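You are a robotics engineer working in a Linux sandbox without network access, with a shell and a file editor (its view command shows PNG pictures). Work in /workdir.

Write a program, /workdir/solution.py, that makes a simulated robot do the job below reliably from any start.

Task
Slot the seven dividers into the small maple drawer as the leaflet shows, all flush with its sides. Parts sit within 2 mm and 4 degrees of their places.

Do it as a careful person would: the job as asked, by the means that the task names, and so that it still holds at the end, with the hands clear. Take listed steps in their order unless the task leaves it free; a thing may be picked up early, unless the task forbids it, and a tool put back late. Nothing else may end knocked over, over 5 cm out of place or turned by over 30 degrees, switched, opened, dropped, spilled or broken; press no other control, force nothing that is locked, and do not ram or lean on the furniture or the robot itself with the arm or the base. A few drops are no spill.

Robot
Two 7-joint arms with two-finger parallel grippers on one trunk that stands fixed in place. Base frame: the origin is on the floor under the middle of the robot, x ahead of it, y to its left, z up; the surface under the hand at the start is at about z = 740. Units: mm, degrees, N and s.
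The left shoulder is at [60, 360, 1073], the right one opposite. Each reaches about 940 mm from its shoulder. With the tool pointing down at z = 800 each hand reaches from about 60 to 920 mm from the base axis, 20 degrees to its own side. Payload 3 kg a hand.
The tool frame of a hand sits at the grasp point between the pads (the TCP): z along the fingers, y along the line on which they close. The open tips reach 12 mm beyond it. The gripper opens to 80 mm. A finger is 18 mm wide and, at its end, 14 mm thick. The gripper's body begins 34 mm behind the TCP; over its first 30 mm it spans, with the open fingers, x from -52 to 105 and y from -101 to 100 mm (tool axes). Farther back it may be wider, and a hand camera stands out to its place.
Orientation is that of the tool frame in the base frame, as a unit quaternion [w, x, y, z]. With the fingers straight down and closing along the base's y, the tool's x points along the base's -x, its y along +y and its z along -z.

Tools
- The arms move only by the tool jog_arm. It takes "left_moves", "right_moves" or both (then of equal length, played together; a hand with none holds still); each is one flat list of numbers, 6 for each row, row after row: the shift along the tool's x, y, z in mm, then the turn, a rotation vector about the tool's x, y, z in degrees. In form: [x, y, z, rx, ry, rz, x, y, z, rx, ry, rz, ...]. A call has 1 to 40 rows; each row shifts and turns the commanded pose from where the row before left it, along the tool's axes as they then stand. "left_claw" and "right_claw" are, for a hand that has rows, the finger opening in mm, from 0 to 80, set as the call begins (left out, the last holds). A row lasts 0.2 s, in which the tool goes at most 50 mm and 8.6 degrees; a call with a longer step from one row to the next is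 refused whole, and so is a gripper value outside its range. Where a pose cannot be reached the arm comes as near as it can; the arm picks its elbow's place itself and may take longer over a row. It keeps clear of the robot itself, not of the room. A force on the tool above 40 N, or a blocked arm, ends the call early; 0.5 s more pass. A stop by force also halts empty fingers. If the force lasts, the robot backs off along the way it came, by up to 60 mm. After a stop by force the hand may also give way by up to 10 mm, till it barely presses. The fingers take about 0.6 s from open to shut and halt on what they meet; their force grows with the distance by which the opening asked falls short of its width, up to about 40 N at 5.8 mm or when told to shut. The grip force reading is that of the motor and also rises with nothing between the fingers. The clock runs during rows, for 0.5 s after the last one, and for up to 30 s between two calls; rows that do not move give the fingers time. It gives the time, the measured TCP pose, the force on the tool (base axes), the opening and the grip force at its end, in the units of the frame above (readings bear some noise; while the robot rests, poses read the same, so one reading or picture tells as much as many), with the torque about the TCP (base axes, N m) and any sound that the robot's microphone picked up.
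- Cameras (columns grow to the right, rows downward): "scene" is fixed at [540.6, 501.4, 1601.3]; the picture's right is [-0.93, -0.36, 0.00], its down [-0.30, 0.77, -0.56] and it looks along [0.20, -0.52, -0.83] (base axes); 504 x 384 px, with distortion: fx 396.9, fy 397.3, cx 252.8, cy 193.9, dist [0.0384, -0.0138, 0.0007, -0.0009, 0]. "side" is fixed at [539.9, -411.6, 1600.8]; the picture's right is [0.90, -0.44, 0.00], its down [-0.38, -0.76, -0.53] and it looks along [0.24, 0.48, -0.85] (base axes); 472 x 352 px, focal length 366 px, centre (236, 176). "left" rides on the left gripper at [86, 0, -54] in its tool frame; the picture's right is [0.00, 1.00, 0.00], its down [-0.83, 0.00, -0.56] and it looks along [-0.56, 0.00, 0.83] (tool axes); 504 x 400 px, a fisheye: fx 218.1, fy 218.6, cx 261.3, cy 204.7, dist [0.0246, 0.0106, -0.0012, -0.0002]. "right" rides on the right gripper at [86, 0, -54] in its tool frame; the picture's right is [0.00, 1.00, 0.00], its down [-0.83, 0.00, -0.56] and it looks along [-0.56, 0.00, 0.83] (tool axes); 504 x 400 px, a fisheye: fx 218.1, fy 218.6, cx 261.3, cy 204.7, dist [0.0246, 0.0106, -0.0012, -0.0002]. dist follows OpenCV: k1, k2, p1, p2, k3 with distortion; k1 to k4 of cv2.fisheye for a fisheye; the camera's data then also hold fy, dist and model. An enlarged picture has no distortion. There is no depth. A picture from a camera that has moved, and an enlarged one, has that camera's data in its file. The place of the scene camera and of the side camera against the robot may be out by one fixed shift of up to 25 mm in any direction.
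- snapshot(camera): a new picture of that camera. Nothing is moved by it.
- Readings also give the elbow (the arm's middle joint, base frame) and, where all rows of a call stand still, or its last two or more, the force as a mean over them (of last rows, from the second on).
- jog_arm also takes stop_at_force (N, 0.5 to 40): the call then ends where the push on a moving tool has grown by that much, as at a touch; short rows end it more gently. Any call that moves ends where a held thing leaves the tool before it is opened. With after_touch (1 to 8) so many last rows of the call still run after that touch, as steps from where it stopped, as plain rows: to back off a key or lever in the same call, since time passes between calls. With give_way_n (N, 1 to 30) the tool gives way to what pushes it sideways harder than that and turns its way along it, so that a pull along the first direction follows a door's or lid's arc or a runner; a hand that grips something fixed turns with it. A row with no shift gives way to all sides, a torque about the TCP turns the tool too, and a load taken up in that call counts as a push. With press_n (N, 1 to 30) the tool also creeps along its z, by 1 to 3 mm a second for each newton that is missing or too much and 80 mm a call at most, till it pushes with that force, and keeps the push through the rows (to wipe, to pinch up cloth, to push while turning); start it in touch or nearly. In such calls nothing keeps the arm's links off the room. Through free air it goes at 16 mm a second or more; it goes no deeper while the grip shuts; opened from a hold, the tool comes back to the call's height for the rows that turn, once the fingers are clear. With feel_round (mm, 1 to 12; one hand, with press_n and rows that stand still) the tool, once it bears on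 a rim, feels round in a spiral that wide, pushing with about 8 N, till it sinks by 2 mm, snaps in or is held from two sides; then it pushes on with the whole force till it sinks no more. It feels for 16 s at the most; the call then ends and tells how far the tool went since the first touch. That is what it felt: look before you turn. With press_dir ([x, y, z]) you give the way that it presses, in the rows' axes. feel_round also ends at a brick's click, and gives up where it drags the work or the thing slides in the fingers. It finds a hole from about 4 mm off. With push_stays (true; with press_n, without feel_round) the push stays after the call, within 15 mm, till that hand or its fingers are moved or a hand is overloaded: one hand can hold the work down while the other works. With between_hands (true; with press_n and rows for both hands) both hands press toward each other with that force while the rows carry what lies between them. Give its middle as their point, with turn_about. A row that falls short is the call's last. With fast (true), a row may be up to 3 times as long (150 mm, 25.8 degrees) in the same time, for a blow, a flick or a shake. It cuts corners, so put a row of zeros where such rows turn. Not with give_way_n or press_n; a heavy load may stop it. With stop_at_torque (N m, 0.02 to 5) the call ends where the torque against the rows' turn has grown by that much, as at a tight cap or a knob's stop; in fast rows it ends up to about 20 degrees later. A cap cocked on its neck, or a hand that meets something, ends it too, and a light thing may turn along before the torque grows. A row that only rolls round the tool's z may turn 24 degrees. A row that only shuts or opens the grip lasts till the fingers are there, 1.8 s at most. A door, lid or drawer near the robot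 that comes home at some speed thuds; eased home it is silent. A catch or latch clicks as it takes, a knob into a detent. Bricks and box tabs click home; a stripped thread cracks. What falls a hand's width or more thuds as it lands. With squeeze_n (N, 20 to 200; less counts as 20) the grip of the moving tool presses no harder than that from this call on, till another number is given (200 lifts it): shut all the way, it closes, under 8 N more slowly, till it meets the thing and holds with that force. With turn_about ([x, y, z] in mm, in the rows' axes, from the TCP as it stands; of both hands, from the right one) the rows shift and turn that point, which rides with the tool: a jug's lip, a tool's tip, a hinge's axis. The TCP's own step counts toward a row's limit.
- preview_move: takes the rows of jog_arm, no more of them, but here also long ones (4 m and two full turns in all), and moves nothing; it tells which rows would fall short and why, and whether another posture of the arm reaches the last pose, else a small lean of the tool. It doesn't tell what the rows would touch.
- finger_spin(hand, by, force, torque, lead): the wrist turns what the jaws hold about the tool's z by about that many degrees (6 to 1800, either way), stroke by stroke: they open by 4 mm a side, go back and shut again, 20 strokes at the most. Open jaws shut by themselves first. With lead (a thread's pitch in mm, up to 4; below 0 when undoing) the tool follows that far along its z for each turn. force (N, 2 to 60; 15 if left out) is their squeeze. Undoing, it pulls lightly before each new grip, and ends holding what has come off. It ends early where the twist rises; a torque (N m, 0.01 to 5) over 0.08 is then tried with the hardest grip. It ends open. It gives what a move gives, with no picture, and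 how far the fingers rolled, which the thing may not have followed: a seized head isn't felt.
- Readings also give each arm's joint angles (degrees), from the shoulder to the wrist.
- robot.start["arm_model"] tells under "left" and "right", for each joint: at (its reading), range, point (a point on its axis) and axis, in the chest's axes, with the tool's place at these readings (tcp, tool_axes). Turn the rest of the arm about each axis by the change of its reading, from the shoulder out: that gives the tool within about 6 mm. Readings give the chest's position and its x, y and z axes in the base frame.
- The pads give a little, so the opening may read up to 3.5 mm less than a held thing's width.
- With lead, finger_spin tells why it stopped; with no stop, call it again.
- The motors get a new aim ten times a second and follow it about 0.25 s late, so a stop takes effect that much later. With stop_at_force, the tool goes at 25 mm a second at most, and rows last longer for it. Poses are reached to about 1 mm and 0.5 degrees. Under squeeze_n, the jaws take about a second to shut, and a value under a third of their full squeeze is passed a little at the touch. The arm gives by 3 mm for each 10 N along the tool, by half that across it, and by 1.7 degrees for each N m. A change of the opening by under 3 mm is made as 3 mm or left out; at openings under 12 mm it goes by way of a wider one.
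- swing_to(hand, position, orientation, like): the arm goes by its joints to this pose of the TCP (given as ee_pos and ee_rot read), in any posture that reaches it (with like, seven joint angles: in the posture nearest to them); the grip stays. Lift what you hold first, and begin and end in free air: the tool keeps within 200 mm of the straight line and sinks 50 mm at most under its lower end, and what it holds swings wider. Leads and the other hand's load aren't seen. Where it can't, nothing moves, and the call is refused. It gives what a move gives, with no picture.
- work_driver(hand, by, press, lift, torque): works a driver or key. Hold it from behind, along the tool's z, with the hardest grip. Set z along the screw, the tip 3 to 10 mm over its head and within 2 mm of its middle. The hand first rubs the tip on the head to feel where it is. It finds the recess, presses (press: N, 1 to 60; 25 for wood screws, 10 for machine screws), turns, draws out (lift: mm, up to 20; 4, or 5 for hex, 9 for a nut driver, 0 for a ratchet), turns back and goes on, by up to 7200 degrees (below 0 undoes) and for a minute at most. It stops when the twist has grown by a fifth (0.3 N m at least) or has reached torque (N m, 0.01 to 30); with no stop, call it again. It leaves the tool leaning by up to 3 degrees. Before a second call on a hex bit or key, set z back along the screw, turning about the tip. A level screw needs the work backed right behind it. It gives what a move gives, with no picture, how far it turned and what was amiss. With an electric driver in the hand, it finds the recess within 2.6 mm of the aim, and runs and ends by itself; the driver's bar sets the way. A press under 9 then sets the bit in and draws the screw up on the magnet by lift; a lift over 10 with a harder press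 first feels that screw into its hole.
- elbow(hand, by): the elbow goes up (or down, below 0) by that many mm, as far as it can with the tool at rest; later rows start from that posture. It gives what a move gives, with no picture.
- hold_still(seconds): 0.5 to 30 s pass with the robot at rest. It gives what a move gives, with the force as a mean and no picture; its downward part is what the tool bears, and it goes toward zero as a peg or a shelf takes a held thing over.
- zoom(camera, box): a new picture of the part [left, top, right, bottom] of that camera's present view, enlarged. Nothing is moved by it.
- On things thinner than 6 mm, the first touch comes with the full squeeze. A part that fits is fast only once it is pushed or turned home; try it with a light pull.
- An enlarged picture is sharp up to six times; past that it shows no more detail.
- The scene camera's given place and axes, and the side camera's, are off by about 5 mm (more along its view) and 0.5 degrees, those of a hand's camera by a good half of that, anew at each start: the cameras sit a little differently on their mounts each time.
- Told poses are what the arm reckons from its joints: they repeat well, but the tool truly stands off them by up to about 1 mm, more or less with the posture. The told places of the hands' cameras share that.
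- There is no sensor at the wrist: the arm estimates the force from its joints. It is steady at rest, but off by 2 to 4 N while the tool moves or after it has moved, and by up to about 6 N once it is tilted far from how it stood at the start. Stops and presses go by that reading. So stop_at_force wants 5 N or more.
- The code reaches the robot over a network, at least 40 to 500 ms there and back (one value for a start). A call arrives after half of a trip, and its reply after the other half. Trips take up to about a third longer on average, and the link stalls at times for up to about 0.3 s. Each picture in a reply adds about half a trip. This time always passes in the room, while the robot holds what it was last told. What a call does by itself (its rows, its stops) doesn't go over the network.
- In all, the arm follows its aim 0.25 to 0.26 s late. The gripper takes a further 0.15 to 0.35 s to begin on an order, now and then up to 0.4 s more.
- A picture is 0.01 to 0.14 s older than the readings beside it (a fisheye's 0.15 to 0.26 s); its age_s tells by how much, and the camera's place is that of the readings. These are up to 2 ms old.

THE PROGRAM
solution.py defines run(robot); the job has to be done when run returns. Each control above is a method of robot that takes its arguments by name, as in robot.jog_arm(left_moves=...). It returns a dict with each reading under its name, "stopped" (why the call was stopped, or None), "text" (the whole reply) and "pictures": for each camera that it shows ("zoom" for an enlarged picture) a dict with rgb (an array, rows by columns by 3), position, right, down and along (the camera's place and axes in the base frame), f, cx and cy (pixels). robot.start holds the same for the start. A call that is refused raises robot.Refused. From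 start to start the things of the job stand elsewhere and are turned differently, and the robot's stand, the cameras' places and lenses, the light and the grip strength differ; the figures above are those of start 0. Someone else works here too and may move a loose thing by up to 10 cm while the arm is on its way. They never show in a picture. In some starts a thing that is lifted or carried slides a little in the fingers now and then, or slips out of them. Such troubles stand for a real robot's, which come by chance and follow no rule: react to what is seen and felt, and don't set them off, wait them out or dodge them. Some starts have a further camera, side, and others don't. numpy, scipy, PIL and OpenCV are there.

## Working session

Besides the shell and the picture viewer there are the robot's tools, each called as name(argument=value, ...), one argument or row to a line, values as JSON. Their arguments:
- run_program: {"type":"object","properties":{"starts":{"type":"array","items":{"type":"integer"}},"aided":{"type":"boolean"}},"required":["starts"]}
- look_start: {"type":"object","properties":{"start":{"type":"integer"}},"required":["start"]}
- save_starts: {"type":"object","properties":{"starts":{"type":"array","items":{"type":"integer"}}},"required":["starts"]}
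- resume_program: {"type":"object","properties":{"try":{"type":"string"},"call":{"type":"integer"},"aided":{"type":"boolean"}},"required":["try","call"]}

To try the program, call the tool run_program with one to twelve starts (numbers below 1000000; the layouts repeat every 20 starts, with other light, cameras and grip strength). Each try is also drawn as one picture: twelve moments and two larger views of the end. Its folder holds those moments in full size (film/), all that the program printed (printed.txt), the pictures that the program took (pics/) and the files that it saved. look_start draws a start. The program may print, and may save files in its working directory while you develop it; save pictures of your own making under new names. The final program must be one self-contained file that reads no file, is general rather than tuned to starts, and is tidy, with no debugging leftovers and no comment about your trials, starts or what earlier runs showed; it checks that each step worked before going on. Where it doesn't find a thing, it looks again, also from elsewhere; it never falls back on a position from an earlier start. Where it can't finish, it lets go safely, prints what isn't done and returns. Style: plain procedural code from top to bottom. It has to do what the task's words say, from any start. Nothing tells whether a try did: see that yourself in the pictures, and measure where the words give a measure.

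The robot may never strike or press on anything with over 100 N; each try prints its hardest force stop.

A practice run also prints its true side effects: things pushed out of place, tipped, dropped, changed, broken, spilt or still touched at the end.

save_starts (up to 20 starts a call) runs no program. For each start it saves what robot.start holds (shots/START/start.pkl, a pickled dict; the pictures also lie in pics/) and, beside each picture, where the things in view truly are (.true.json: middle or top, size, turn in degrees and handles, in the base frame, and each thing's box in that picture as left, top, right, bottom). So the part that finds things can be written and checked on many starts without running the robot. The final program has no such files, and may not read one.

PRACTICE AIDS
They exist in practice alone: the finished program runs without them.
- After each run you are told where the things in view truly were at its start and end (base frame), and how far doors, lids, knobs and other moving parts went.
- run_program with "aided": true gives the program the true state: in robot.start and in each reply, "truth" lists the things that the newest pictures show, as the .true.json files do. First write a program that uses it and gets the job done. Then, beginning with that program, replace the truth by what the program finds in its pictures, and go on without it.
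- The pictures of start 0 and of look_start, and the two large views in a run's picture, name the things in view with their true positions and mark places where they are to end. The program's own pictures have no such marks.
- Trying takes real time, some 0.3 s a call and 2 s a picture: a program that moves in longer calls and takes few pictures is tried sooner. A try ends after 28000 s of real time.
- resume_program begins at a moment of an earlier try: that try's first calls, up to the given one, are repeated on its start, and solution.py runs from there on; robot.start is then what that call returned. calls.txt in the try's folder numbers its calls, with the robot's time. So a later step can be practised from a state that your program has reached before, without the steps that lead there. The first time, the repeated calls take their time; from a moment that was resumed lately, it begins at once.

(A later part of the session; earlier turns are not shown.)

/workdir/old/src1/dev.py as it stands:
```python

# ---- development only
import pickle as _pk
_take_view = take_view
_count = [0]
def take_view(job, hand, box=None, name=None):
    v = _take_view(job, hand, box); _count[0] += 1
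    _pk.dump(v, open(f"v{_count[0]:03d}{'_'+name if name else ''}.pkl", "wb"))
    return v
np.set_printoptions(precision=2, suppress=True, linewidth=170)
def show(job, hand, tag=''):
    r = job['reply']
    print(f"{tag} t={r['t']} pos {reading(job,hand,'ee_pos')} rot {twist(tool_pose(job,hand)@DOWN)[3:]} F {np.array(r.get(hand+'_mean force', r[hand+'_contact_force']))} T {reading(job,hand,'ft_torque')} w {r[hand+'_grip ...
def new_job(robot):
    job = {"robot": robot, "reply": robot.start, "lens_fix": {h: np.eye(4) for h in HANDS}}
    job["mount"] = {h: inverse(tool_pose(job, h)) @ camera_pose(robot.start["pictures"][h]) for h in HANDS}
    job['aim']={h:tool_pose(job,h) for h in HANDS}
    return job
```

View /workdir/tmp/a.png

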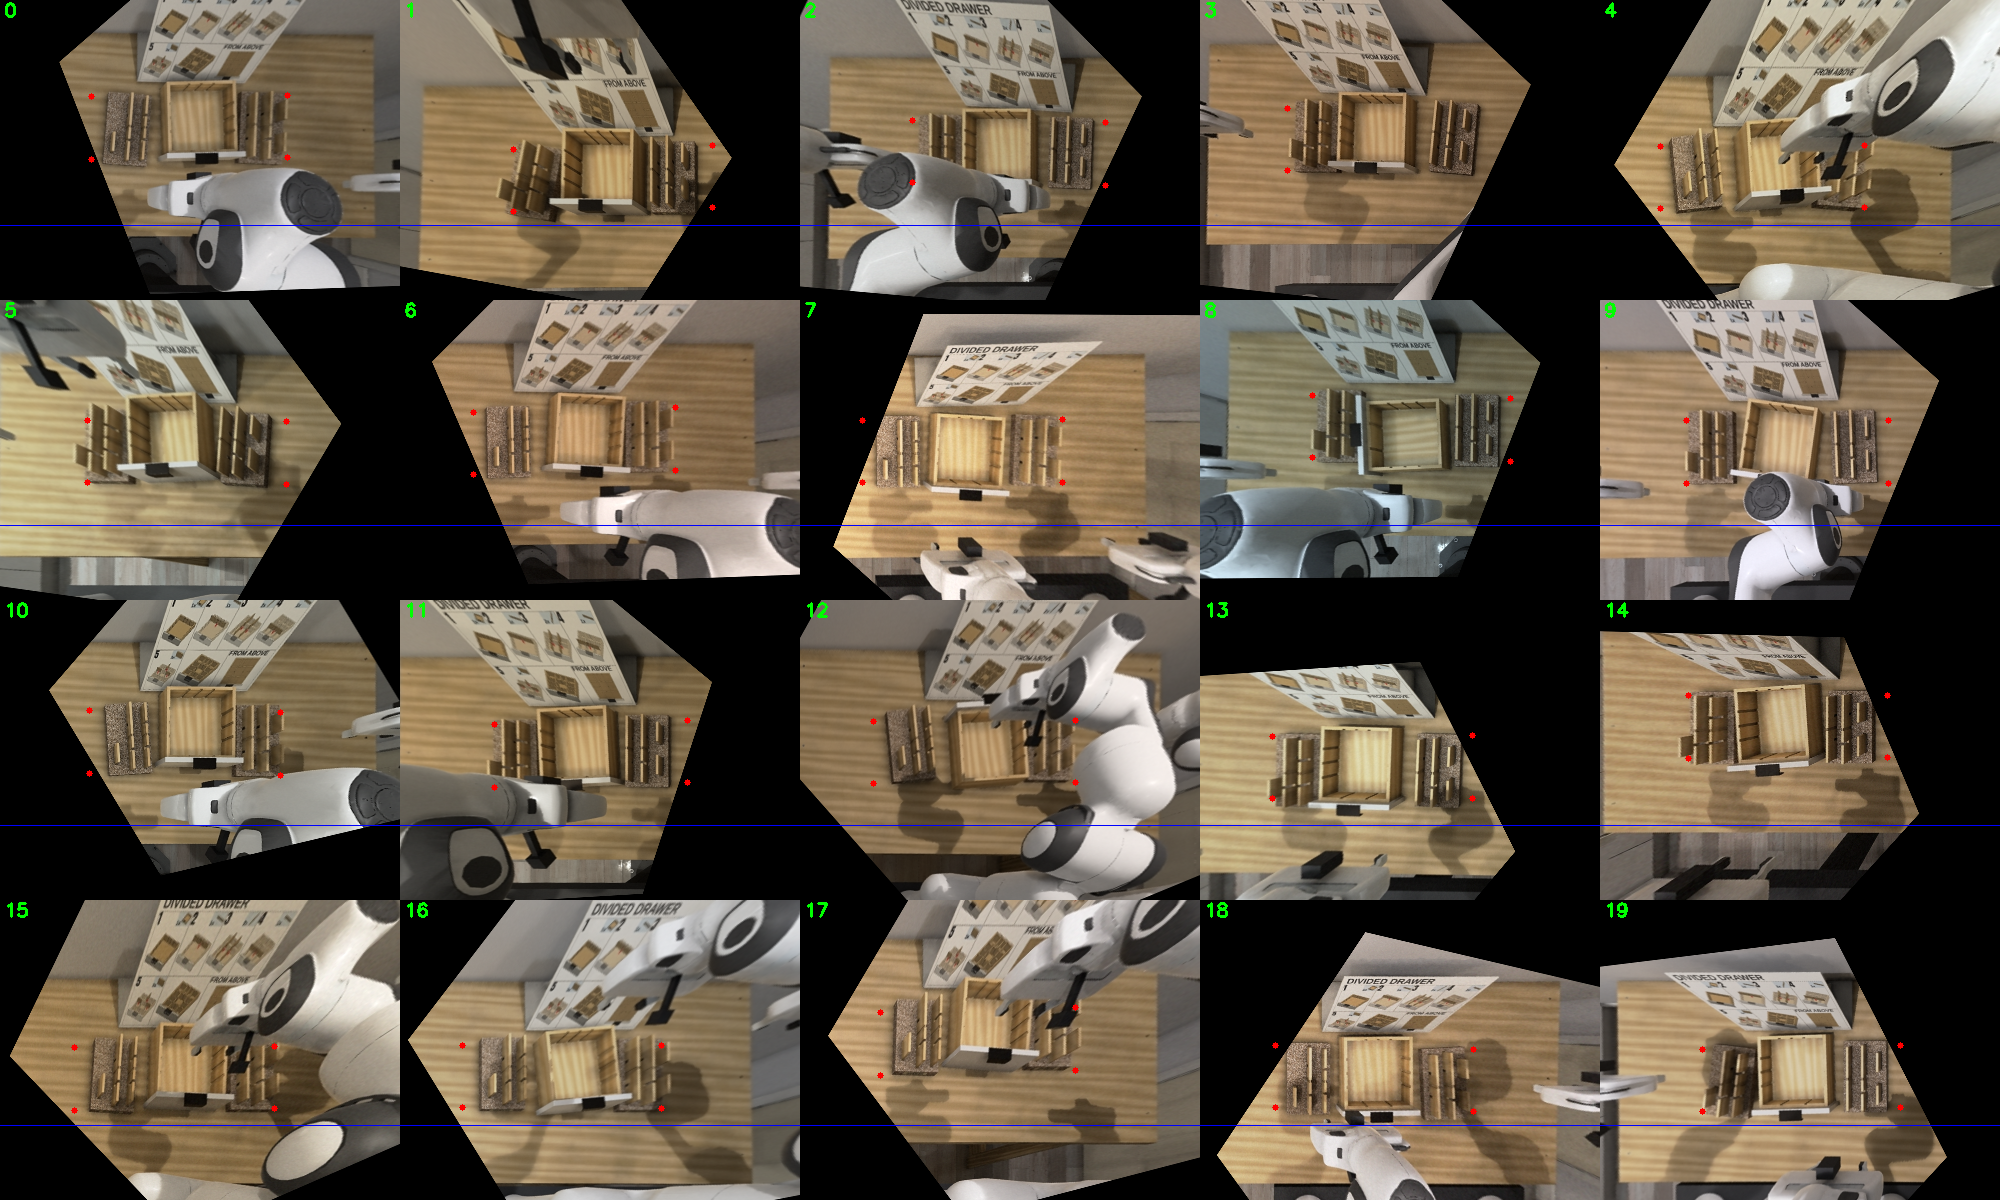

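```bash
cd /workdir && ls -la . src runs | head -100 && cat build.sh && wc -l src/*.py
```

```text
.:
total 168
drwxr-xr-x  9 agent agent  4096 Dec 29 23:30 .
drwxr-xr-x 22 root  root   4096 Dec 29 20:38 ..
-rwxr-xr-x  1 agent agent   248 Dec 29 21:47 build.sh
-rw-r--r--  1 agent agent  3548 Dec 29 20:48 fitdiv.py
-rw-r--r--  1 agent agent  3635 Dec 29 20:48 fitgeo.py
-rw-r--r--  1 agent agent  3726 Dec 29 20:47 geo.py
-rw-r--r--  1 agent agent  1967 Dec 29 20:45 lib0.py
-rw-r--r--  1 agent agent   682 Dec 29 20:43 mont.py
-rw-r--r--  1 agent agent  1078 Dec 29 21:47 off.py
drwxr-xr-x  3 agent agent  4096 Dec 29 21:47 old
drwxr-xr-x  2 agent agent  4096 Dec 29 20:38 pics
-rw-r--r--  1 agent agent  1572 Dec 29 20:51 reach.py
drwxr-xr-x 25 agent agent  4096 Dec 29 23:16 runs
drwxr-xr-x 22 agent agent  4096 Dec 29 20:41 shots
-rw-r--r--  1 agent agent 50385 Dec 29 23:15 solution.py
drwxr-xr-x  2 agent agent  4096 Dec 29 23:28 src
drwxr-xr-x  3 agent agent  4096 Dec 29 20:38 start0
-rw-r--r--  1 agent agent   715 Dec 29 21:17 t_after.py
-rw-r--r--  1 agent agent   510 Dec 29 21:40 t_board.py
-rw-r--r--  1 agent agent  2536 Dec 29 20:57 t_cal.py
-rw-r--r--  1 agent agent  1653 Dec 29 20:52 t_detect.py
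-rw-r--r--  1 agent agent  1964 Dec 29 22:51 t_hand.py
-rw-r--r--  1 agent agent   452 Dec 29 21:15 t_obs.py
-rw-r--r--  1 agent agent   818 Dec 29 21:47 t_plan.py
-rw-r--r--  1 agent agent   537 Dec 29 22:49 t_short.py
-rw-r--r--  1 agent agent  1154 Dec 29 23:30 t_table.py
-rw-r--r--  1 agent agent  2493 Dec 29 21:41 t_tex.py
drwxr-xr-x  2 agent agent  4096 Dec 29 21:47 tmp
-rw-r--r--  1 agent agent   474 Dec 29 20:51 truth.py
-rw-r--r--  1 agent agent   735 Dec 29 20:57 vm.py

runs:
total 116
drwxr-xr-x 25 agent agent  4096 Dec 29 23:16 .
drwxr-xr-x  9 agent agent  4096 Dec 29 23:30 ..
drwxr-xr-x  4 agent agent  4096 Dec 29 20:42 002_start16
drwxr-xr-x  4 agent agent  4096 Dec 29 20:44 003_start16
drwxr-xr-x  4 agent agent  4096 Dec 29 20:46 004_start16
drwxr-xr-x  4 agent agent  4096 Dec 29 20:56 005_start19
drwxr-xr-x  4 agent agent  4096 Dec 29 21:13 006_start19
drwxr-xr-x  4 agent agent  4096 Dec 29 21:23 007_start19
drwxr-xr-x  4 agent agent  4096 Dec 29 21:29 008_start19
drwxr-xr-x  4 agent agent  4096 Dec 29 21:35 009_start19
drwxr-xr-x  4 agent agent  4096 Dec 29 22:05 010_start19
drwxr-xr-x  4 agent agent 12288 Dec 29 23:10 011_start0
drwxr-xr-x  4 agent agent 12288 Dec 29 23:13 011_start19
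drwxr-xr-x  4 agent agent  4096 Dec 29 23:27 012_start20
drwxr-xr-x  4 agent agent  4096 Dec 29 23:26 012_start21
drwxr-xr-x  4 agent agent  4096 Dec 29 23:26 012_start22
drwxr-xr-x  4 agent agent  4096 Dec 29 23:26 012_start23
drwxr-xr-x  4 agent agent  4096 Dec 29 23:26 012_start24
drwxr-xr-x  4 agent agent  4096 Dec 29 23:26 012_start25
drwxr-xr-x  4 agent agent  4096 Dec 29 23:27 012_start26
drwxr-xr-x  4 agent agent  4096 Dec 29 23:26 012_start27
drwxr-xr-x  4 agent agent  4096 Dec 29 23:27 012_start28
drwxr-xr-x  4 agent agent  4096 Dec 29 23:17 012_start29
drwxr-xr-x  4 agent agent  4096 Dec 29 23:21 012_start30
drwxr-xr-x  4 agent agent  4096 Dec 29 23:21 012_start32

src:
total 108
drwxr-xr-x 2 agent agent  4096 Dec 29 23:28 .
drwxr-xr-x 9 agent agent  4096 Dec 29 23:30 ..
-rw-r--r-- 1 agent agent  6675 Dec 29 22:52 a_geometry.py
-rw-r--r-- 1 agent agent  9937 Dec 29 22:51 b_vision.py
-rw-r--r-- 1 agent agent  5384 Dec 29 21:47 c_motion.py
-rw-r--r-- 1 agent agent  5955 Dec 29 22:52 d_find.py
-rw-r--r-- 1 agent agent  5039 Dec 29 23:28 dev.py
-rw-r--r-- 1 agent agent  4829 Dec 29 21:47 e_plan.py
-rw-r--r-- 1 agent agent 11023 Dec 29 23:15 f_work.py
-rw-r--r-- 1 agent agent  3200 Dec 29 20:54 x1.py
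-rw-r--r-- 1 agent agent  5537 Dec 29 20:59 x2.py
-rw-r--r-- 1 agent agent  2759 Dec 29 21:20 x3.py
-rw-r--r-- 1 agent agent  2659 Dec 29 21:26 x4.py
-rw-r--r-- 1 agent agent  2541 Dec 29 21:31 x5.py
-rw-r--r-- 1 agent agent   697 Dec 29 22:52 x6.py
-rw-r--r-- 1 agent agent  1543 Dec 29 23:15 x7.py
-rw-r--r-- 1 agent agent   771 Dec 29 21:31 xr.py
#!/bin/sh
cd /workdir; cat src/[a-z]_*.py > tmp/final.py
if [ "$1" = final ]; then cp tmp/final.py solution.py; else cat tmp/final.py src/dev.py $1 > solution.py; fi
python -c "import ast;ast.parse(open('solution.py').read())" && wc -l solution.py
  164 src/a_geometry.py
  178 src/b_vision.py
  134 src/c_motion.py
  115 src/d_find.py
   85 src/dev.py
   98 src/e_plan.py
  236 src/f_work.py
   48 src/x1.py
   69 src/x2.py
   38 src/x3.py
   33 src/x4.py
   34 src/x5.py
   11 src/x6.py
   18 src/x7.py
   10 src/xr.py
 1271 total
```

```bash
cd /workdir && cat src/a_geometry.py src/b_vision.py
```

```text
import itertools

import cv2
import numpy as np
from scipy.optimize import least_squares
from scipy.spatial.transform import Rotation

HANDS = ("left", "right")
HEIGHT = 55.0
LONG_Y, CROSS_X, LAP_DEPTH = 45.0, 51.0, 27.0
HALF_LENGTH = {"cross up": 117.5, "cross down": 117.5, "long": 123.5, "short": 35.25}
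RIM_OVER_TABLE, RACK_OVER_TABLE = 64.0, 61.0


# ---------------------------------------------------------------- frames

def frame(shift=(0, 0, 0), turn=(0, 0, 0)):
    pose = np.eye(4)
    pose[:3, :3] = Rotation.from_rotvec(turn, degrees=True).as_matrix()
    pose[:3, 3] = shift
    return pose


def level(shift, yaw=0.0):
    return frame(shift, (0, 0, yaw))


def twist(pose):
    return np.r_[pose[:3, 3], Rotation.from_matrix(pose[:3, :3]).as_rotvec(degrees=True)]


def inverse(pose):
    return np.linalg.inv(pose)


def carry(pose, points):
    return np.asarray(points, float) @ pose[:3, :3].T + pose[:3, 3]


def heading(pose):
    return float(np.degrees(np.arctan2(pose[1, 0], pose[0, 0])))


def upright(pose):
    return level(pose[:3, 3], heading(pose))


def raised(pose, by):
    return frame((0, 0, by)) @ pose


def wrap(angle):
    return (angle + 180.0) % 360.0 - 180.0


DOWN = frame(turn=(0, 180, 0))


# ---------------------------------------------------------------- shapes

def solid(add, cut=()):
    """A shape made of boxes less boxes: points along its edges, their directions, and its boxes."""
    add, cut = (np.array(b, float).reshape(-1, 3, 2) for b in (add, cut))
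    grid = [np.unique(np.concatenate([add, cut])[:, k]) for k in range(3)]
    cells = np.stack(np.meshgrid(*[(g[1:] + g[:-1]) / 2 for g in grid], indexing="ij"), -1)[..., None, :]
    inside = [((cells > b[:, :, 0]) & (cells < b[:, :, 1])).all(-1).any(-1) for b in (add, cut)]
    full = inside[0] & ~inside[1]
    points, ways, convex = [], [], []
    for k in range(3):
        a, b = (k + 1) % 3, (k + 2) % 3
        q = np.pad(full, 1).transpose(a, b, k).astype(int)
        four = q[1:, 1:], q[:-1, 1:], q[1:, :-1], q[:-1, :-1]
        crease = sum(c << n for n, c in enumerate(four)) * (sum(four) % 2)
        for i, j in zip(*np.nonzero(crease.any(-1))):
            breaks = np.nonzero(np.diff(crease[i, j]))[0]
            for first, last in zip(breaks[:-1], breaks[1:]):
                length = grid[k][last] - grid[k][first]
                if crease[i, j, first + 1] and length > 2.5:
                    count = max(1, int(length / (2.6 if length < 20 else 5.0)))
                    along = np.zeros((count, 3))
                    along[:, a], along[:, b] = grid[a][i], grid[b][j]
                    along[:, k] = np.linspace(grid[k][first], grid[k][last], count + 2)[1:-1]
                    points += list(along)
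                    ways += [np.eye(3)[k]] * count
                    convex += [sum(four)[i, j, first + 1] == 1] * count
    boxes = []
    for corner in np.argwhere(full):
        if full[tuple(corner)]:
            span = [slice(c, c + 1) for c in corner]
            for k in (2, 1, 0):
                while span[k].stop < full.shape[k]:
                    wider = span[:k] + [slice(span[k].start, span[k].stop + 1)] + span[k + 1:]
                    if not full[tuple(wider)].all():
                        break
                    span = wider
            full[tuple(span)] = False
            boxes.append([[g[s.start], g[s.stop]] for g, s in zip(grid, span)])
    return {"points": np.array(points), "ways": np.array(ways), "convex": np.array(convex), "boxes": np.array(boxes)}


def drawer_shape():
    """Origin in the middle of the rim, x toward the back."""
    deep, gap = [-HEIGHT, 0], 4.85
    add = [[[-132, 132], [-126, 126], [-RIM_OVER_TABLE, 0]],
           [[-151.3, -132], [-139.3, 139.3], [-RIM_OVER_TABLE, 18.2]],
           [[-175, -136], [-40, 40], [18.2, 20]]]
    cut = [[[-120, 120], [-114, 114], deep], [[0, 124], [-gap, gap], deep]]
    cut += [[[x - gap, x + gap], [-118, 118], deep] for x in (-CROSS_X, 0, CROSS_X)]
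    cut += [[[-124, 124], [y - gap, y + gap], deep] for y in (-LONG_Y, LONG_Y)]
    return solid(add, cut)


def divider_shape(kind):
    """Origin in the middle of the top edge, x along it; a long one has its upper slot toward -x."""
    half, deep, gap = HALF_LENGTH[kind], [-HEIGHT, 0], 4.85
    upper, lower = [-28, 0], [-HEIGHT, 28 - HEIGHT]
    slots = {"cross up": [(-LONG_Y, upper), (LONG_Y, upper)], "cross down": [(-LONG_Y, lower), (LONG_Y, lower)],
             "long": [(-CROSS_X, upper), (CROSS_X, lower)], "short": []}[kind]
    cut = [[[x - gap, x + gap], [-4.5, 4.5], z] for x, z in slots]
    if slots:
        cut += [[[-gap, gap], y, deep] for y in ([-4.5, -1.5], [1.5, 4.5])]
    return solid([[[-half, half], [-4.5, 4.5], deep]], cut)


def gripper_boxes(opening, whole):
    h = opening / 2
    fingers = [[[-11, 11], [h, h + 17], [-13, 14]], [[-13, 13], [h + 1, h + 30], [-45, -10]]]
    mirrored = [[x, [-y[1], -y[0]], z] for x, y, z in fingers]
    body = [[[-30, 22], [-105, 105], [-110, -34]]]
    if whole:
        body += [[[60, 108], [-22, 22], [-90, -32]], [[-60, 108], [-60, 60], [-320, -70]]]
    return np.array(fingers + mirrored + body, float)


SHAPES = {kind: divider_shape(kind) for kind in HALF_LENGTH}
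SHAPES["drawer"] = drawer_shape()
SHAPES["board"] = solid([[[-137.5, 137.5], [-82.5, 82.5], [-RACK_OVER_TABLE, 22 - RACK_OVER_TABLE]]])

# What stands on each board (kind, x, y), and the leaflet's steps with their seats in the drawer (x, y, yaw).
RACKS = {"left": [("cross up", 0, -55), ("long", 0, 0), ("short", -60, 55)],
         "right": [("cross down", 0, 55), ("long", 0, 0), ("short", -60, -55), ("short", 60, -55)]}
LEAFLET = [("cross up", [(CROSS_X, 0, 90)]),
           ("long", [(0, LONG_Y, 0), (0, -LONG_Y, 0)]),
           ("cross down", [(-CROSS_X, 0, 90)]),
           ("short", [(0, 82.25, -90), (0, -82.25, 90), (88.25, 0, 180)])]


def seat_pose(seat):
    return level((seat[0], seat[1], 0), seat[2])


def holder(kind, parts, pose):
    """A drawer or a board as one rigid thing with the dividers in it, each given as (kind, seat)."""
    pieces = []
    for name, seat in [(kind, (0, 0, 0))] + parts:
        shape, at = SHAPES[name], seat_pose(seat)
        pieces.append((carry(at, shape["points"]), shape["ways"] @ at[:3, :3].T, shape["convex"],
                       np.sort(carry(at, shape["boxes"].transpose(0, 2, 1)), axis=1).transpose(0, 2, 1)))
    shape = dict(zip(("points", "ways", "convex", "boxes"), map(np.concatenate, zip(*pieces))))
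    return {"kind": kind, "parts": parts, "pose": pose, "shape": shape}


def divider(kind, pose):
    return {"kind": kind, "pose": pose, "shape": SHAPES[kind]}

# ---------------------------------------------------------------- seeing

def camera_pose(picture):
    pose = np.eye(4)
    pose[:3, :3] = Rotation.from_matrix(np.c_[picture["right"], picture["down"], picture["along"]]).as_matrix()
    pose[:3, 3] = picture["position"]
    return pose


def project(picture, points):
    """Pixels of points given in the camera's axes."""
    x, y, z = points[..., 0], points[..., 1], points[..., 2]
    if picture.get("model") == "fisheye":
        k, r = picture["dist"], np.hypot(x, y) + 1e-9
        angle = np.arctan2(r, z)
        scale = angle * np.polyval([k[3], k[2], k[1], k[0], 1], angle ** 2) / r
        scale = np.where(angle < 1.08, scale, 1e3)
    else:
        scale = 1 / np.maximum(z, 1e-3)
    return np.stack([picture["cx"] + picture["f"] * x * scale,
                     picture["cy"] + picture.get("fy", picture["f"]) * y * scale], -1)


def hidden(points, eye, boxes):
    ray = eye - points
    ray = np.where(abs(ray) < 1e-9, 1e-9, ray)[:, None]
    a = (boxes[None, :, :, 0] + 0.1 - points[:, None]) / ray
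    b = (boxes[None, :, :, 1] - 0.1 - points[:, None]) / ray
    enter, leave = np.minimum(a, b).max(-1), np.maximum(a, b).min(-1)
    return ((leave > np.maximum(enter, 0)) & (enter < 1)).any(-1)


def in_sight(view, points, things):
    """Which points (base frame) lie in the picture with nothing known before them."""
    pixels = project(view, carry(inverse(view["eye"]), points))
    rows, columns = view["rgb"].shape[:2]
    seen = (pixels > 5).all(1) & (pixels < [columns - 6, rows - 6]).all(1)
    screens = view["grippers"] + [(t["pose"], t["shape"]["boxes"]) for t in things]
    for pose, boxes in screens:
        back = inverse(pose)
        seen[seen] = ~hidden(carry(back, points[seen]), carry(back, view["eye"][:3, 3]), boxes)
    return seen


def nearest_edges(view, pixels, normals, reach):
    """For each pixel the offset of the best straight edge along its normal, and that edge's contrast."""
    steps = np.arange(-np.ceil(reach.max()) - 1, np.ceil(reach.max()) + 1.1, 0.5)
    tangents = normals[:, ::-1] * [1, -1]
    spots = (pixels[:, None, None] + steps[:, None, None] * normals[:, None, None]
             + np.linspace(-3, 3, 5)[:, None] * tangents[:, None, None]).astype(np.float32)
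    flat = spots.reshape(len(pixels), -1, 2)
    profile = cv2.remap(view["smooth"], flat[..., 0], flat[..., 1], cv2.INTER_CUBIC).reshape(*spots.shape[:3], 3)
    rise = profile[:, 2:] - profile[:, :-2]
    slope = np.linalg.norm(rise.mean(2), axis=-1)
    evenness = slope ** 2 / ((rise ** 2).sum(-1).mean(-1) + 1e-6)
    steps, middle = steps[2:-2], slope[:, 1:-1]
    peak = (middle >= slope[:, 2:]) & (middle > slope[:, :-2]) & (abs(steps) <= reach[:, None])
    strength = middle * peak * evenness[:, 1:-1] ** 2
    best = (np.sqrt(strength) * np.exp(-0.5 * (steps / reach[:, None]) ** 2)).argmax(1)
    rows = np.arange(len(pixels))
    a, b, c = slope[rows, best], slope[rows, best + 1], slope[rows, best + 2]
    offset = steps[best] + np.clip(0.25 * (a - c) / np.minimum(a - 2 * b + c, -1e-6), -0.25, 0.25)
    return offset, strength[rows, best] / (profile[rows, best + 2].mean((-1, -2)) + 25)


def motion_jacobian(points):
    """How points move with a small shift (mm) and turn (degrees) of their frame."""
    turn = np.cross(np.eye(3)[None], points[:, None]).transpose(0, 2, 1) * np.pi / 180
    return np.concatenate([np.broadcast_to(np.eye(3), turn.shape), turn], -1)


def edge_equations(view, thing, chosen, reach_mm):
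    """Offsets (px) from the thing's drawn edges to those in the picture, and how thing and camera change them."""
    shape = thing["shape"]
    points = shape["points"][chosen]
    into = inverse(view["eye"]) @ thing["pose"]
    local = carry(into, points)
    pixels = project(view, local)
    lens = np.stack([project(view, local + 0.01 * e) - pixels for e in np.eye(3)], -1) * 100
    tangents = np.einsum("nij,nj->ni", lens, shape["ways"][chosen] @ into[:3, :3].T)
    normals = tangents[:, ::-1] * [-1, 1] / (np.linalg.norm(tangents, axis=1, keepdims=True) + 1e-9)
    gain = np.einsum("ni,nij->nj", normals, lens)
    scale = np.linalg.norm(gain, axis=1)
    reach = np.clip(reach_mm * scale, 1.5, 25)
    offset, contrast = nearest_edges(view, pixels, normals, reach)
    by_thing = np.einsum("nj,njk->nk", gain @ into[:3, :3], motion_jacobian(points))
    by_camera = -np.einsum("nj,njk->nk", gain, motion_jacobian(local))
    noise = np.hypot(0.25, 0.12 * scale) * np.where(shape["convex"][chosen], 1, 2)
    width = np.maximum(1.5 * noise, reach / 3.5)
    worth = shape["worth"][chosen] if "worth" in shape else np.ones(len(chosen))
    weight = np.clip(worth * contrast / 0.12, 0, np.sqrt(worth)) ** 2 / (1 + (offset / width) ** 2) ** 2 / noise ** 2
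    found = (np.sqrt(worth) * contrast > 0.04) & (abs(offset) < reach / 2)
    exact = worth * found / (1 + (offset / noise) ** 2)
    return offset, weight, by_thing, by_camera, (found.sum(), exact.sum(), len(found))


def fit(views, things, spreads, reaches, shifts=()):
    """Move things until their edges lie on those in the views.

    spreads holds, for the first things, six standard deviations each; the others only block the sight.
    shifts holds pairs (views, spread) of cameras that may move together.
    Each moved thing gets "seen", the number of its edge points in sight, "match", the share of them
    that were found, and "score", which also counts how exactly they lie.
    """
    count = len(spreads)
    spread = np.concatenate([np.array(s, float) for s in spreads] + [np.array(s, float) for _, s in shifts])
    total = np.zeros(len(spread))
    for step, reach_mm in enumerate(reaches):
        if step % 3 == 0:
            sights = [(view, n, np.nonzero(in_sight(view, carry(t["pose"], t["shape"]["points"]), things))[0])
                      for view in views for n, t in enumerate(things[:count])]
        normal, pull = np.diag(spread ** -2), -total * spread ** -2
        tally = np.zeros((count, 3))
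        for view, n, chosen in sights:
            if len(chosen):
                offset, weight, by_thing, by_camera, found = edge_equations(view, things[n], chosen, reach_mm)
                rows = np.zeros((len(chosen), len(spread)))
                rows[:, 6 * n:6 * n + 6] = by_thing
                for m, (group, _) in enumerate(shifts, count):
                    if any(view is v for v in group):
                        rows[:, 6 * m:6 * m + 6] = by_camera
                normal += 0.25 * rows.T @ (rows * weight[:, None])
                pull += 0.25 * rows.T @ (offset * weight)
                tally[n] += found
        change = np.linalg.solve(normal, pull)
        total += change
        moves = [frame(c[:3], c[3:]) for c in change.reshape(-1, 6)]
        for thing, move in zip(things[:count], moves):
            thing["pose"] = thing["pose"] @ move
        for (group, _), move in zip(shifts, moves[count:]):
            for view in group:
                view["eye"] = view["eye"] @ move
    for thing, (found, exact, seen) in zip(things, tally):
        thing.update(match=found / max(seen, 1), score=exact / max(seen, 1), seen=int(seen))
    return total.reshape(-1, 6)


def edge_map(view, middle, radius, z, cell):
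    """The edges on a level plane as seen from above, each as a vector of twice its angle."""
    span = np.arange(-int(radius / cell), int(radius / cell) + 1) * cell
    spots = np.stack(np.meshgrid(middle[0] + span, middle[1] + span, [z], indexing="ij"), -1)[:, :, 0]
    pixels = project(view, carry(inverse(view["eye"]), spots)).astype(np.float32)
    rows, columns = view["rgb"].shape[:2]
    valid = ((pixels > 3).all(-1) & (pixels < [columns - 4, rows - 4]).all(-1)).astype(np.uint8)
    valid = cv2.erode(valid, np.ones((5, 5), np.uint8))
    flat = cv2.remap(np.log(view["smooth"].mean(2) + 20), pixels[..., 0], pixels[..., 1], cv2.INTER_LINEAR)
    gx, gy = cv2.Sobel(flat, cv2.CV_32F, 0, 1) / 8, cv2.Sobel(flat, cv2.CV_32F, 1, 0) / 8
    power = gx * gx + gy * gy + 0.05 ** 2
    return (np.dstack([gx * gx - gy * gy, 2 * gx * gy]) * (valid / power)[..., None]).astype(np.float32)


def candidates(view, shape, middle, radius, yaws, cell, how_many):
    """The level poses near middle at which the shape's upper edges best cover those in the view."""
    flat = shape["ways"][:, 2] == 0
    layers = [(z, flat & (shape["points"][:, 2] == z)) for z in (0, 18.2, 22 - RACK_OVER_TABLE)]
    half = int(np.linalg.norm(shape["points"][:, :2], axis=1).max() / cell) + 2
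    maps = [(edge_map(view, middle, (int(radius / cell) + half + 0.5) * cell, middle[2] + z, cell), on)
            for z, on in layers if on.any()]
    found = []
    for yaw in yaws:
        turn, score = level((0, 0, 0), yaw), 0
        for edges, on in maps:
            spots, ways = carry(turn, shape["points"][on])[:, :2] / cell + half, carry(turn, shape["ways"][on])
            doubled = np.c_[ways[:, 1] ** 2 - ways[:, 0] ** 2, -2 * ways[:, 0] * ways[:, 1]]
            pattern = np.zeros((2 * half + 1, 2 * half + 1, 2), np.float32)
            for corner in itertools.product((0, 1), repeat=2):
                near = np.floor(spots).astype(int) + corner
                np.add.at(pattern, tuple(near.T), doubled * (1 - abs(spots - near)).prod(1, keepdims=True))
            score = score + cv2.matchTemplate(edges, pattern, cv2.TM_CCORR)
        peaks = np.argwhere(score >= cv2.dilate(score, np.ones((5, 5), np.uint8)))
        for peak in peaks[np.argsort(-score[tuple(peaks.T)])[:how_many]]:
            found.append((score[tuple(peak)], *(middle[:2] + (peak - len(score) // 2) * cell), yaw))
    best = []
    for score, x, y, yaw in sorted(found, reverse=True):
        if len(best) < how_many and all(np.hypot(x - a, y - b) > 6 or abs(wrap(yaw - c)) > 5 for a, b, c in best):
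            best.append((x, y, yaw))
    return [level((x, y, middle[2]), yaw) for x, y, yaw in best]
```

```bash
cd /workdir && cat src/c_motion.py src/d_find.py
```

```text
# ---------------------------------------------------------------- the arms and their cameras

SHOULDER = {"left": np.array([60.0, 360.0]), "right": np.array([60.0, -360.0])}
SIDE = {"left": 1, "right": -1}
TRAVEL_HEIGHT = 170.0


def reading(job, hand, name):
    return np.array(job["reply"][f"{hand}_{name}"], float)


def tool_pose(job, hand):
    pose = np.eye(4)
    pose[:3, :3] = Rotation.from_quat(np.roll(reading(job, hand, "ee_rot"), -1)).as_matrix()
    pose[:3, 3] = reading(job, hand, "ee_pos")
    return pose


def stretch(hand, spot):
    return float(np.linalg.norm(np.asarray(spot)[:2] - SHOULDER[hand]))


def within_reach(hand, spot, limit):
    spot = np.array(spot, float)
    spot[:2] = SHOULDER[hand] + (spot[:2] - SHOULDER[hand]) * min(1, limit / stretch(hand, spot))
    return spot


def bearing(hand, pose):
    x, y = pose[:2, 3] - SHOULDER[hand]
    return float(np.degrees(np.arctan2(y, x)))


def wrist_turn(hand, pose):
    """How far the wrist is turned from the middle of its range with the tool hanging at this pose."""
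    return wrap(heading(pose @ DOWN) - bearing(hand, pose) + 45 * SIDE[hand])


def way_between(hand, start, goal, step):
    """Poses along a straight line that turn the wrist the way its range allows."""
    yaw = wrist_turn(hand, goal) - wrist_turn(hand, start) + bearing(hand, goal) - bearing(hand, start)
    rest = twist(inverse(level((0, 0, 0), yaw) @ start) @ goal)[3:]
    shift = goal[:3, 3] - start[:3, 3]
    need = max(np.linalg.norm(shift) / step, (abs(yaw) + np.linalg.norm(rest)) / 8.0)
    pace = np.ones(max(1, int(np.ceil(need))))
    if need > 2:
        pace = np.r_[0.5, pace[1:], 0.5]
    poses = []
    for share in np.cumsum(pace) / pace.sum():
        poses.append(level((0, 0, 0), share * yaw) @ start @ frame(turn=share * rest))
        poses[-1][:3, 3] = start[:3, 3] + share * shift
    return poses


def jog(job, hand, poses, claw=None, **options):
    """Play one row for each pose, keeping track of the commanded pose. Returns why it was stopped, or None."""
    if claw is not None:
        options[f"{hand}_claw"] = float(claw)
    for first in range(0, len(poses), 40):
        aim, rows = job["aim"][hand], []
        for pose in poses[first:first + 40]:
            row = np.round(twist(inverse(aim) @ pose), 1)
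            aim = aim @ frame(row[:3], row[3:])
            rows += row.tolist()
        job["reply"] = job["robot"].jog_arm(**{f"{hand}_moves": rows}, **options)
        job["aim"][hand] = tool_pose(job, hand) if job["reply"]["stopped"] else aim
        if job["reply"]["stopped"]:
            break
    return job["reply"]["stopped"]


def move(job, hand, *goals, step=40.0, **options):
    """Straight lines through the goals, with a short rest at each."""
    poses = []
    for start, goal in zip([job["aim"][hand], *goals], goals):
        poses += way_between(hand, start, goal, step) + [goal]
    return jog(job, hand, poses, **options)


def set_grip(job, hand, opening):
    jog(job, hand, [job["aim"][hand]], claw=opening)
    jog(job, hand, [job["aim"][hand]] * 2)


def travel(job, hand, goal, claw=None):
    """Up, across and down to a pose in free air. True if the tool got there."""
    here, top = job["aim"][hand], job["table"] + TRAVEL_HEIGHT
    far = np.linalg.norm(goal[:2, 3] - here[:2, 3]) > 25 or abs(wrap(heading(goal) - heading(here))) > 10
    corners = [raised(pose, top - pose[2, 3]) for pose in (here, goal) if far and pose[2, 3] < top - 1]
    stopped = move(job, hand, *corners, goal, goal, claw=claw)
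    miss = twist(inverse(job["aim"][hand]) @ tool_pose(job, hand))
    there = not stopped and abs(miss[:3]).max() < 2 and abs(miss[3:]).max() < 1
    miss *= 0.2 if there else 1
    job["aim"][hand] = job["aim"][hand] @ frame(miss[:3], miss[3:])
    return there


def park(job, hand):
    travel(job, hand, level((430, 470 * SIDE[hand], job["table"] + 270)) @ DOWN)


def take_turn(job, hand):
    """Get the other hand out of the way."""
    if job["working"] not in (None, hand):
        park(job, job["working"])
    job["working"] = hand


def take_view(job, hand, box=None):
    """A picture of a hand's camera, or an enlarged part of it, with the true place of its eye."""
    if box is None:
        reply = job["robot"].snapshot(camera=hand)
    else:
        reply = job["robot"].zoom(camera=hand, box=[int(round(v)) for v in box])
    job["reply"] = {**job["reply"], **reply}
    view = dict(reply["pictures"][hand if box is None else "zoom"])
    tool = camera_pose(view) @ inverse(job["mount"][hand])
    tool[:3, 3] = reading(job, hand, "ee_pos")
    view.update(hand=hand, tool=tool, eye=tool @ job["lens"][hand],
                smooth=cv2.GaussianBlur(view["rgb"].astype(np.float32), (0, 0), 0.6),
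                grippers=[(tool_pose(job, h), gripper_boxes(reading(job, h, "grip_width"), h != hand)) for h in HANDS])
    return view


def close_up(job, view, spots, margin):
    """An enlarged picture of the part of a view that holds the given spots."""
    pixels = project(view, carry(inverse(view["eye"]), spots))
    size = np.array(view["rgb"].shape[1::-1])
    pixels = np.clip(pixels, 0, size)
    half = min(np.ptp(pixels, axis=0).max() / 2 + margin, 130)
    middle = np.clip((pixels.min(0) + pixels.max(0)) / 2, half, size - half)
    return take_view(job, view["hand"], np.r_[middle - half, middle + half])


# ---------------------------------------------------------------- finding the things

# How far a fit may move a thing (mm and degrees), and how far off it seeks edges in each of its rounds (mm).
LOOSE = [6, 6, 6, 0.6, 0.6, 2]
RESTING = [3, 3, 1.5, 0.15, 0.15, 1]
STANDING = [1.5, 1.5, 1.0, 1.0, 0.15, 0.7]
JITTER = [0.25, 0.25, 0.25, 0.04, 0.04, 0.04]
WIDE, FINE, ROUGH = [5, 4, 3, 2, 1.5, 1], [2.5, 2, 1.5, 1, 1, 1], [5, 4, 3, 2.4, 2.4, 2.4]


def evidence(thing):
    return (thing["match"] - 0.3) * thing["seen"]


def surroundings(job, thing):
    return [other for other in job["holders"] if other is not thing]


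def best_fit(view, thing, poses, others, spread):
    tries = [dict(thing, pose=pose) for pose in poses]
    for trial in tries:
        fit([view], [trial] + others, [spread], WIDE if thing["kind"] == "drawer" else ROUGH)
    return max(tries, key=evidence)


def recognise(job, view, thing, radius=130, held=()):
    """Follow the drawer or a board from where it was last; if it isn't there, search round about. True if seen."""
    others, last = surroundings(job, thing) + list(held), upright(thing["pose"])
    best = best_fit(view, thing, [last], others, RESTING)
    if best["match"] < 0.65:
        guesses = candidates(view, thing["shape"], last[:3, 3], radius, heading(last) + np.arange(-36, 37, 2.0), 2.5, 4)
        best = best_fit(view, thing, [upright(best["pose"])] + guesses, others, RESTING)
    seen = best["match"] > 0.5 and best["seen"] > 100
    if seen:
        thing["pose"] = best["pose"]
    return seen


def look_for(job, hand, thing, held=None):
    """Look from above, and from other sides if need be. True if the thing was found."""
    x, y = thing["pose"][:2, 3]
    for back, aside, height in ((100, 0, 220), (60, 90, 290), (60, -90, 290), (200, 0, 330)):
        travel(job, hand, level(within_reach(hand, (x - back, y + aside, job["table"] + height), 740)) @ DOWN)
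        view = take_view(job, hand)
        in_hand = [divider(held["kind"], view["tool"] @ DOWN @ held["grip"])] if held else []
        if recognise(job, view, thing, 180, in_hand):
            return True
    return False


def sightings_of_drawer(job, hand, start):
    """Views of the empty drawer from several sides, each with the drawer as that view alone shows it."""
    side, drawer = SIDE[hand], holder("drawer", [], np.eye(4))
    travel(job, hand, level(start) @ DOWN)
    view = take_view(job, hand)
    middle = np.array([700, 50, job["table"] + RIM_OVER_TABLE])
    guesses = candidates(view, drawer["shape"], middle, 330, np.arange(-180, 180, 2.5), 3, 4)
    pairs = [(view, best_fit(view, drawer, guesses, [], LOOSE))]
    if pairs[0][1]["match"] < 0.55:
        return []
    middle, yaw = pairs[0][1]["pose"][:3, 3], heading(pairs[0][1]["pose"])
    for turn, tilt, x, y, z, limit in ((0, -30, -90, 40, 120, 760), (0, 22, -20, 60, 150, 690),
                                       (-75, 0, -20, 90, 140, 750), (75, 0, -20, 20, 140, 750)):
        spot = within_reach(hand, middle + (x, y * side, z), limit)
        travel(job, hand, level(spot, turn * side) @ frame(turn=(0, tilt, 0)) @ DOWN)
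        view = take_view(job, hand)
        guesses = [guess for dz in (-4, 4)
                   for guess in candidates(view, drawer["shape"], middle + (0, 0, dz), 22, yaw + np.arange(-1, 2), 2, 3)]
        pairs.append((view, best_fit(view, drawer, guesses, [], LOOSE)))
    return [pair for pair in pairs if pair[1]["match"] > 0.55]


def calibrate(job, hand):
    """Find the drawer, and by it where the hand's camera truly sits. Returns the drawer, or None."""
    corners = np.array(list(itertools.product((-120, 120), (-120, 120), (0,))), float)
    for x, y, z in ((600, 200, 300), (520, 100, 330), (680, 120, 330), (600, 20, 260)):
        pairs = sightings_of_drawer(job, hand, (x, y * SIDE[hand], job["table"] + z))
        if len(pairs) < 4:
            continue

        def misfit(x):
            fix, mean = frame(x[:3], x[3:6]), carry(pairs[0][1]["pose"] @ frame(x[6:9], x[9:]), corners)
            gaps = [carry(view["eye"] @ fix @ inverse(view["eye"]) @ seen["pose"], corners) - mean for view, seen in pairs]
            return np.r_[np.ravel(gaps), x[:6] / [5, 5, 10, 0.5, 0.5, 0.5]]

        solved = least_squares(misfit, np.zeros(12), loss="soft_l1", f_scale=0.5)
        fix, views = frame(solved.x[:3], solved.x[3:6]), [view for view, _ in pairs]
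        drawer = holder("drawer", [], pairs[0][1]["pose"] @ frame(solved.x[6:9], solved.x[9:]))
        for view in views:
            view["eye"] = view["eye"] @ fix
        rest = fit(views, [drawer], [[3, 3, 3, 0.3, 0.3, 1]], FINE,
                   [(views, [3, 3, 3, 0.2, 0.2, 0.2])] + [([view], JITTER) for view in views])[1]
        if drawer["match"] > 0.6 and abs(solved.fun[:-6]).max() < 3:
            job["lens"][hand] = job["lens"][hand] @ fix @ frame(rest[:3], rest[3:])
            return drawer
    return None


def find_in_hand(views, part, others, slides):
    """Where a held divider now sits. It can pivot between the pads and slide along them, nothing else."""
    hand_pose, tries = views[0]["tool"] @ DOWN, []
    shape = dict(part["shape"], worth=np.where(part["shape"]["ways"][:, 1] == 1, 5.0, 1.0))
    for slide, pitch in itertools.product(slides, (0, -1.5, 1.5, -3, 3, -5, 5, -7, 7)):
        trial = {"shape": shape, "pose": hand_pose @ frame((0, 0, slide), (0, pitch, 0)) @ part["grip"]}
        fit(views, [trial] + others, [[1.5, 0.3, 1.2, 0.02, 2, 0.2] if slide else [0.15, 0.3, 0.08, 0.02, 2, 0.2]], FINE)
        pivot = twist(inverse(hand_pose @ part["grip"]) @ trial["pose"])[4]
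        trial["score"] *= (0.88 if slide else 1) * (1 - 0.1 * min(abs(pivot), 1.5))
        tries.append(trial)
    best = max(tries, key=lambda trial: trial["score"])
    if best["match"] > 0.5:
        part["grip"] = inverse(hand_pose) @ best["pose"]
    part["pose"] = hand_pose @ part["grip"]
    return best["match"] > 0.5
```

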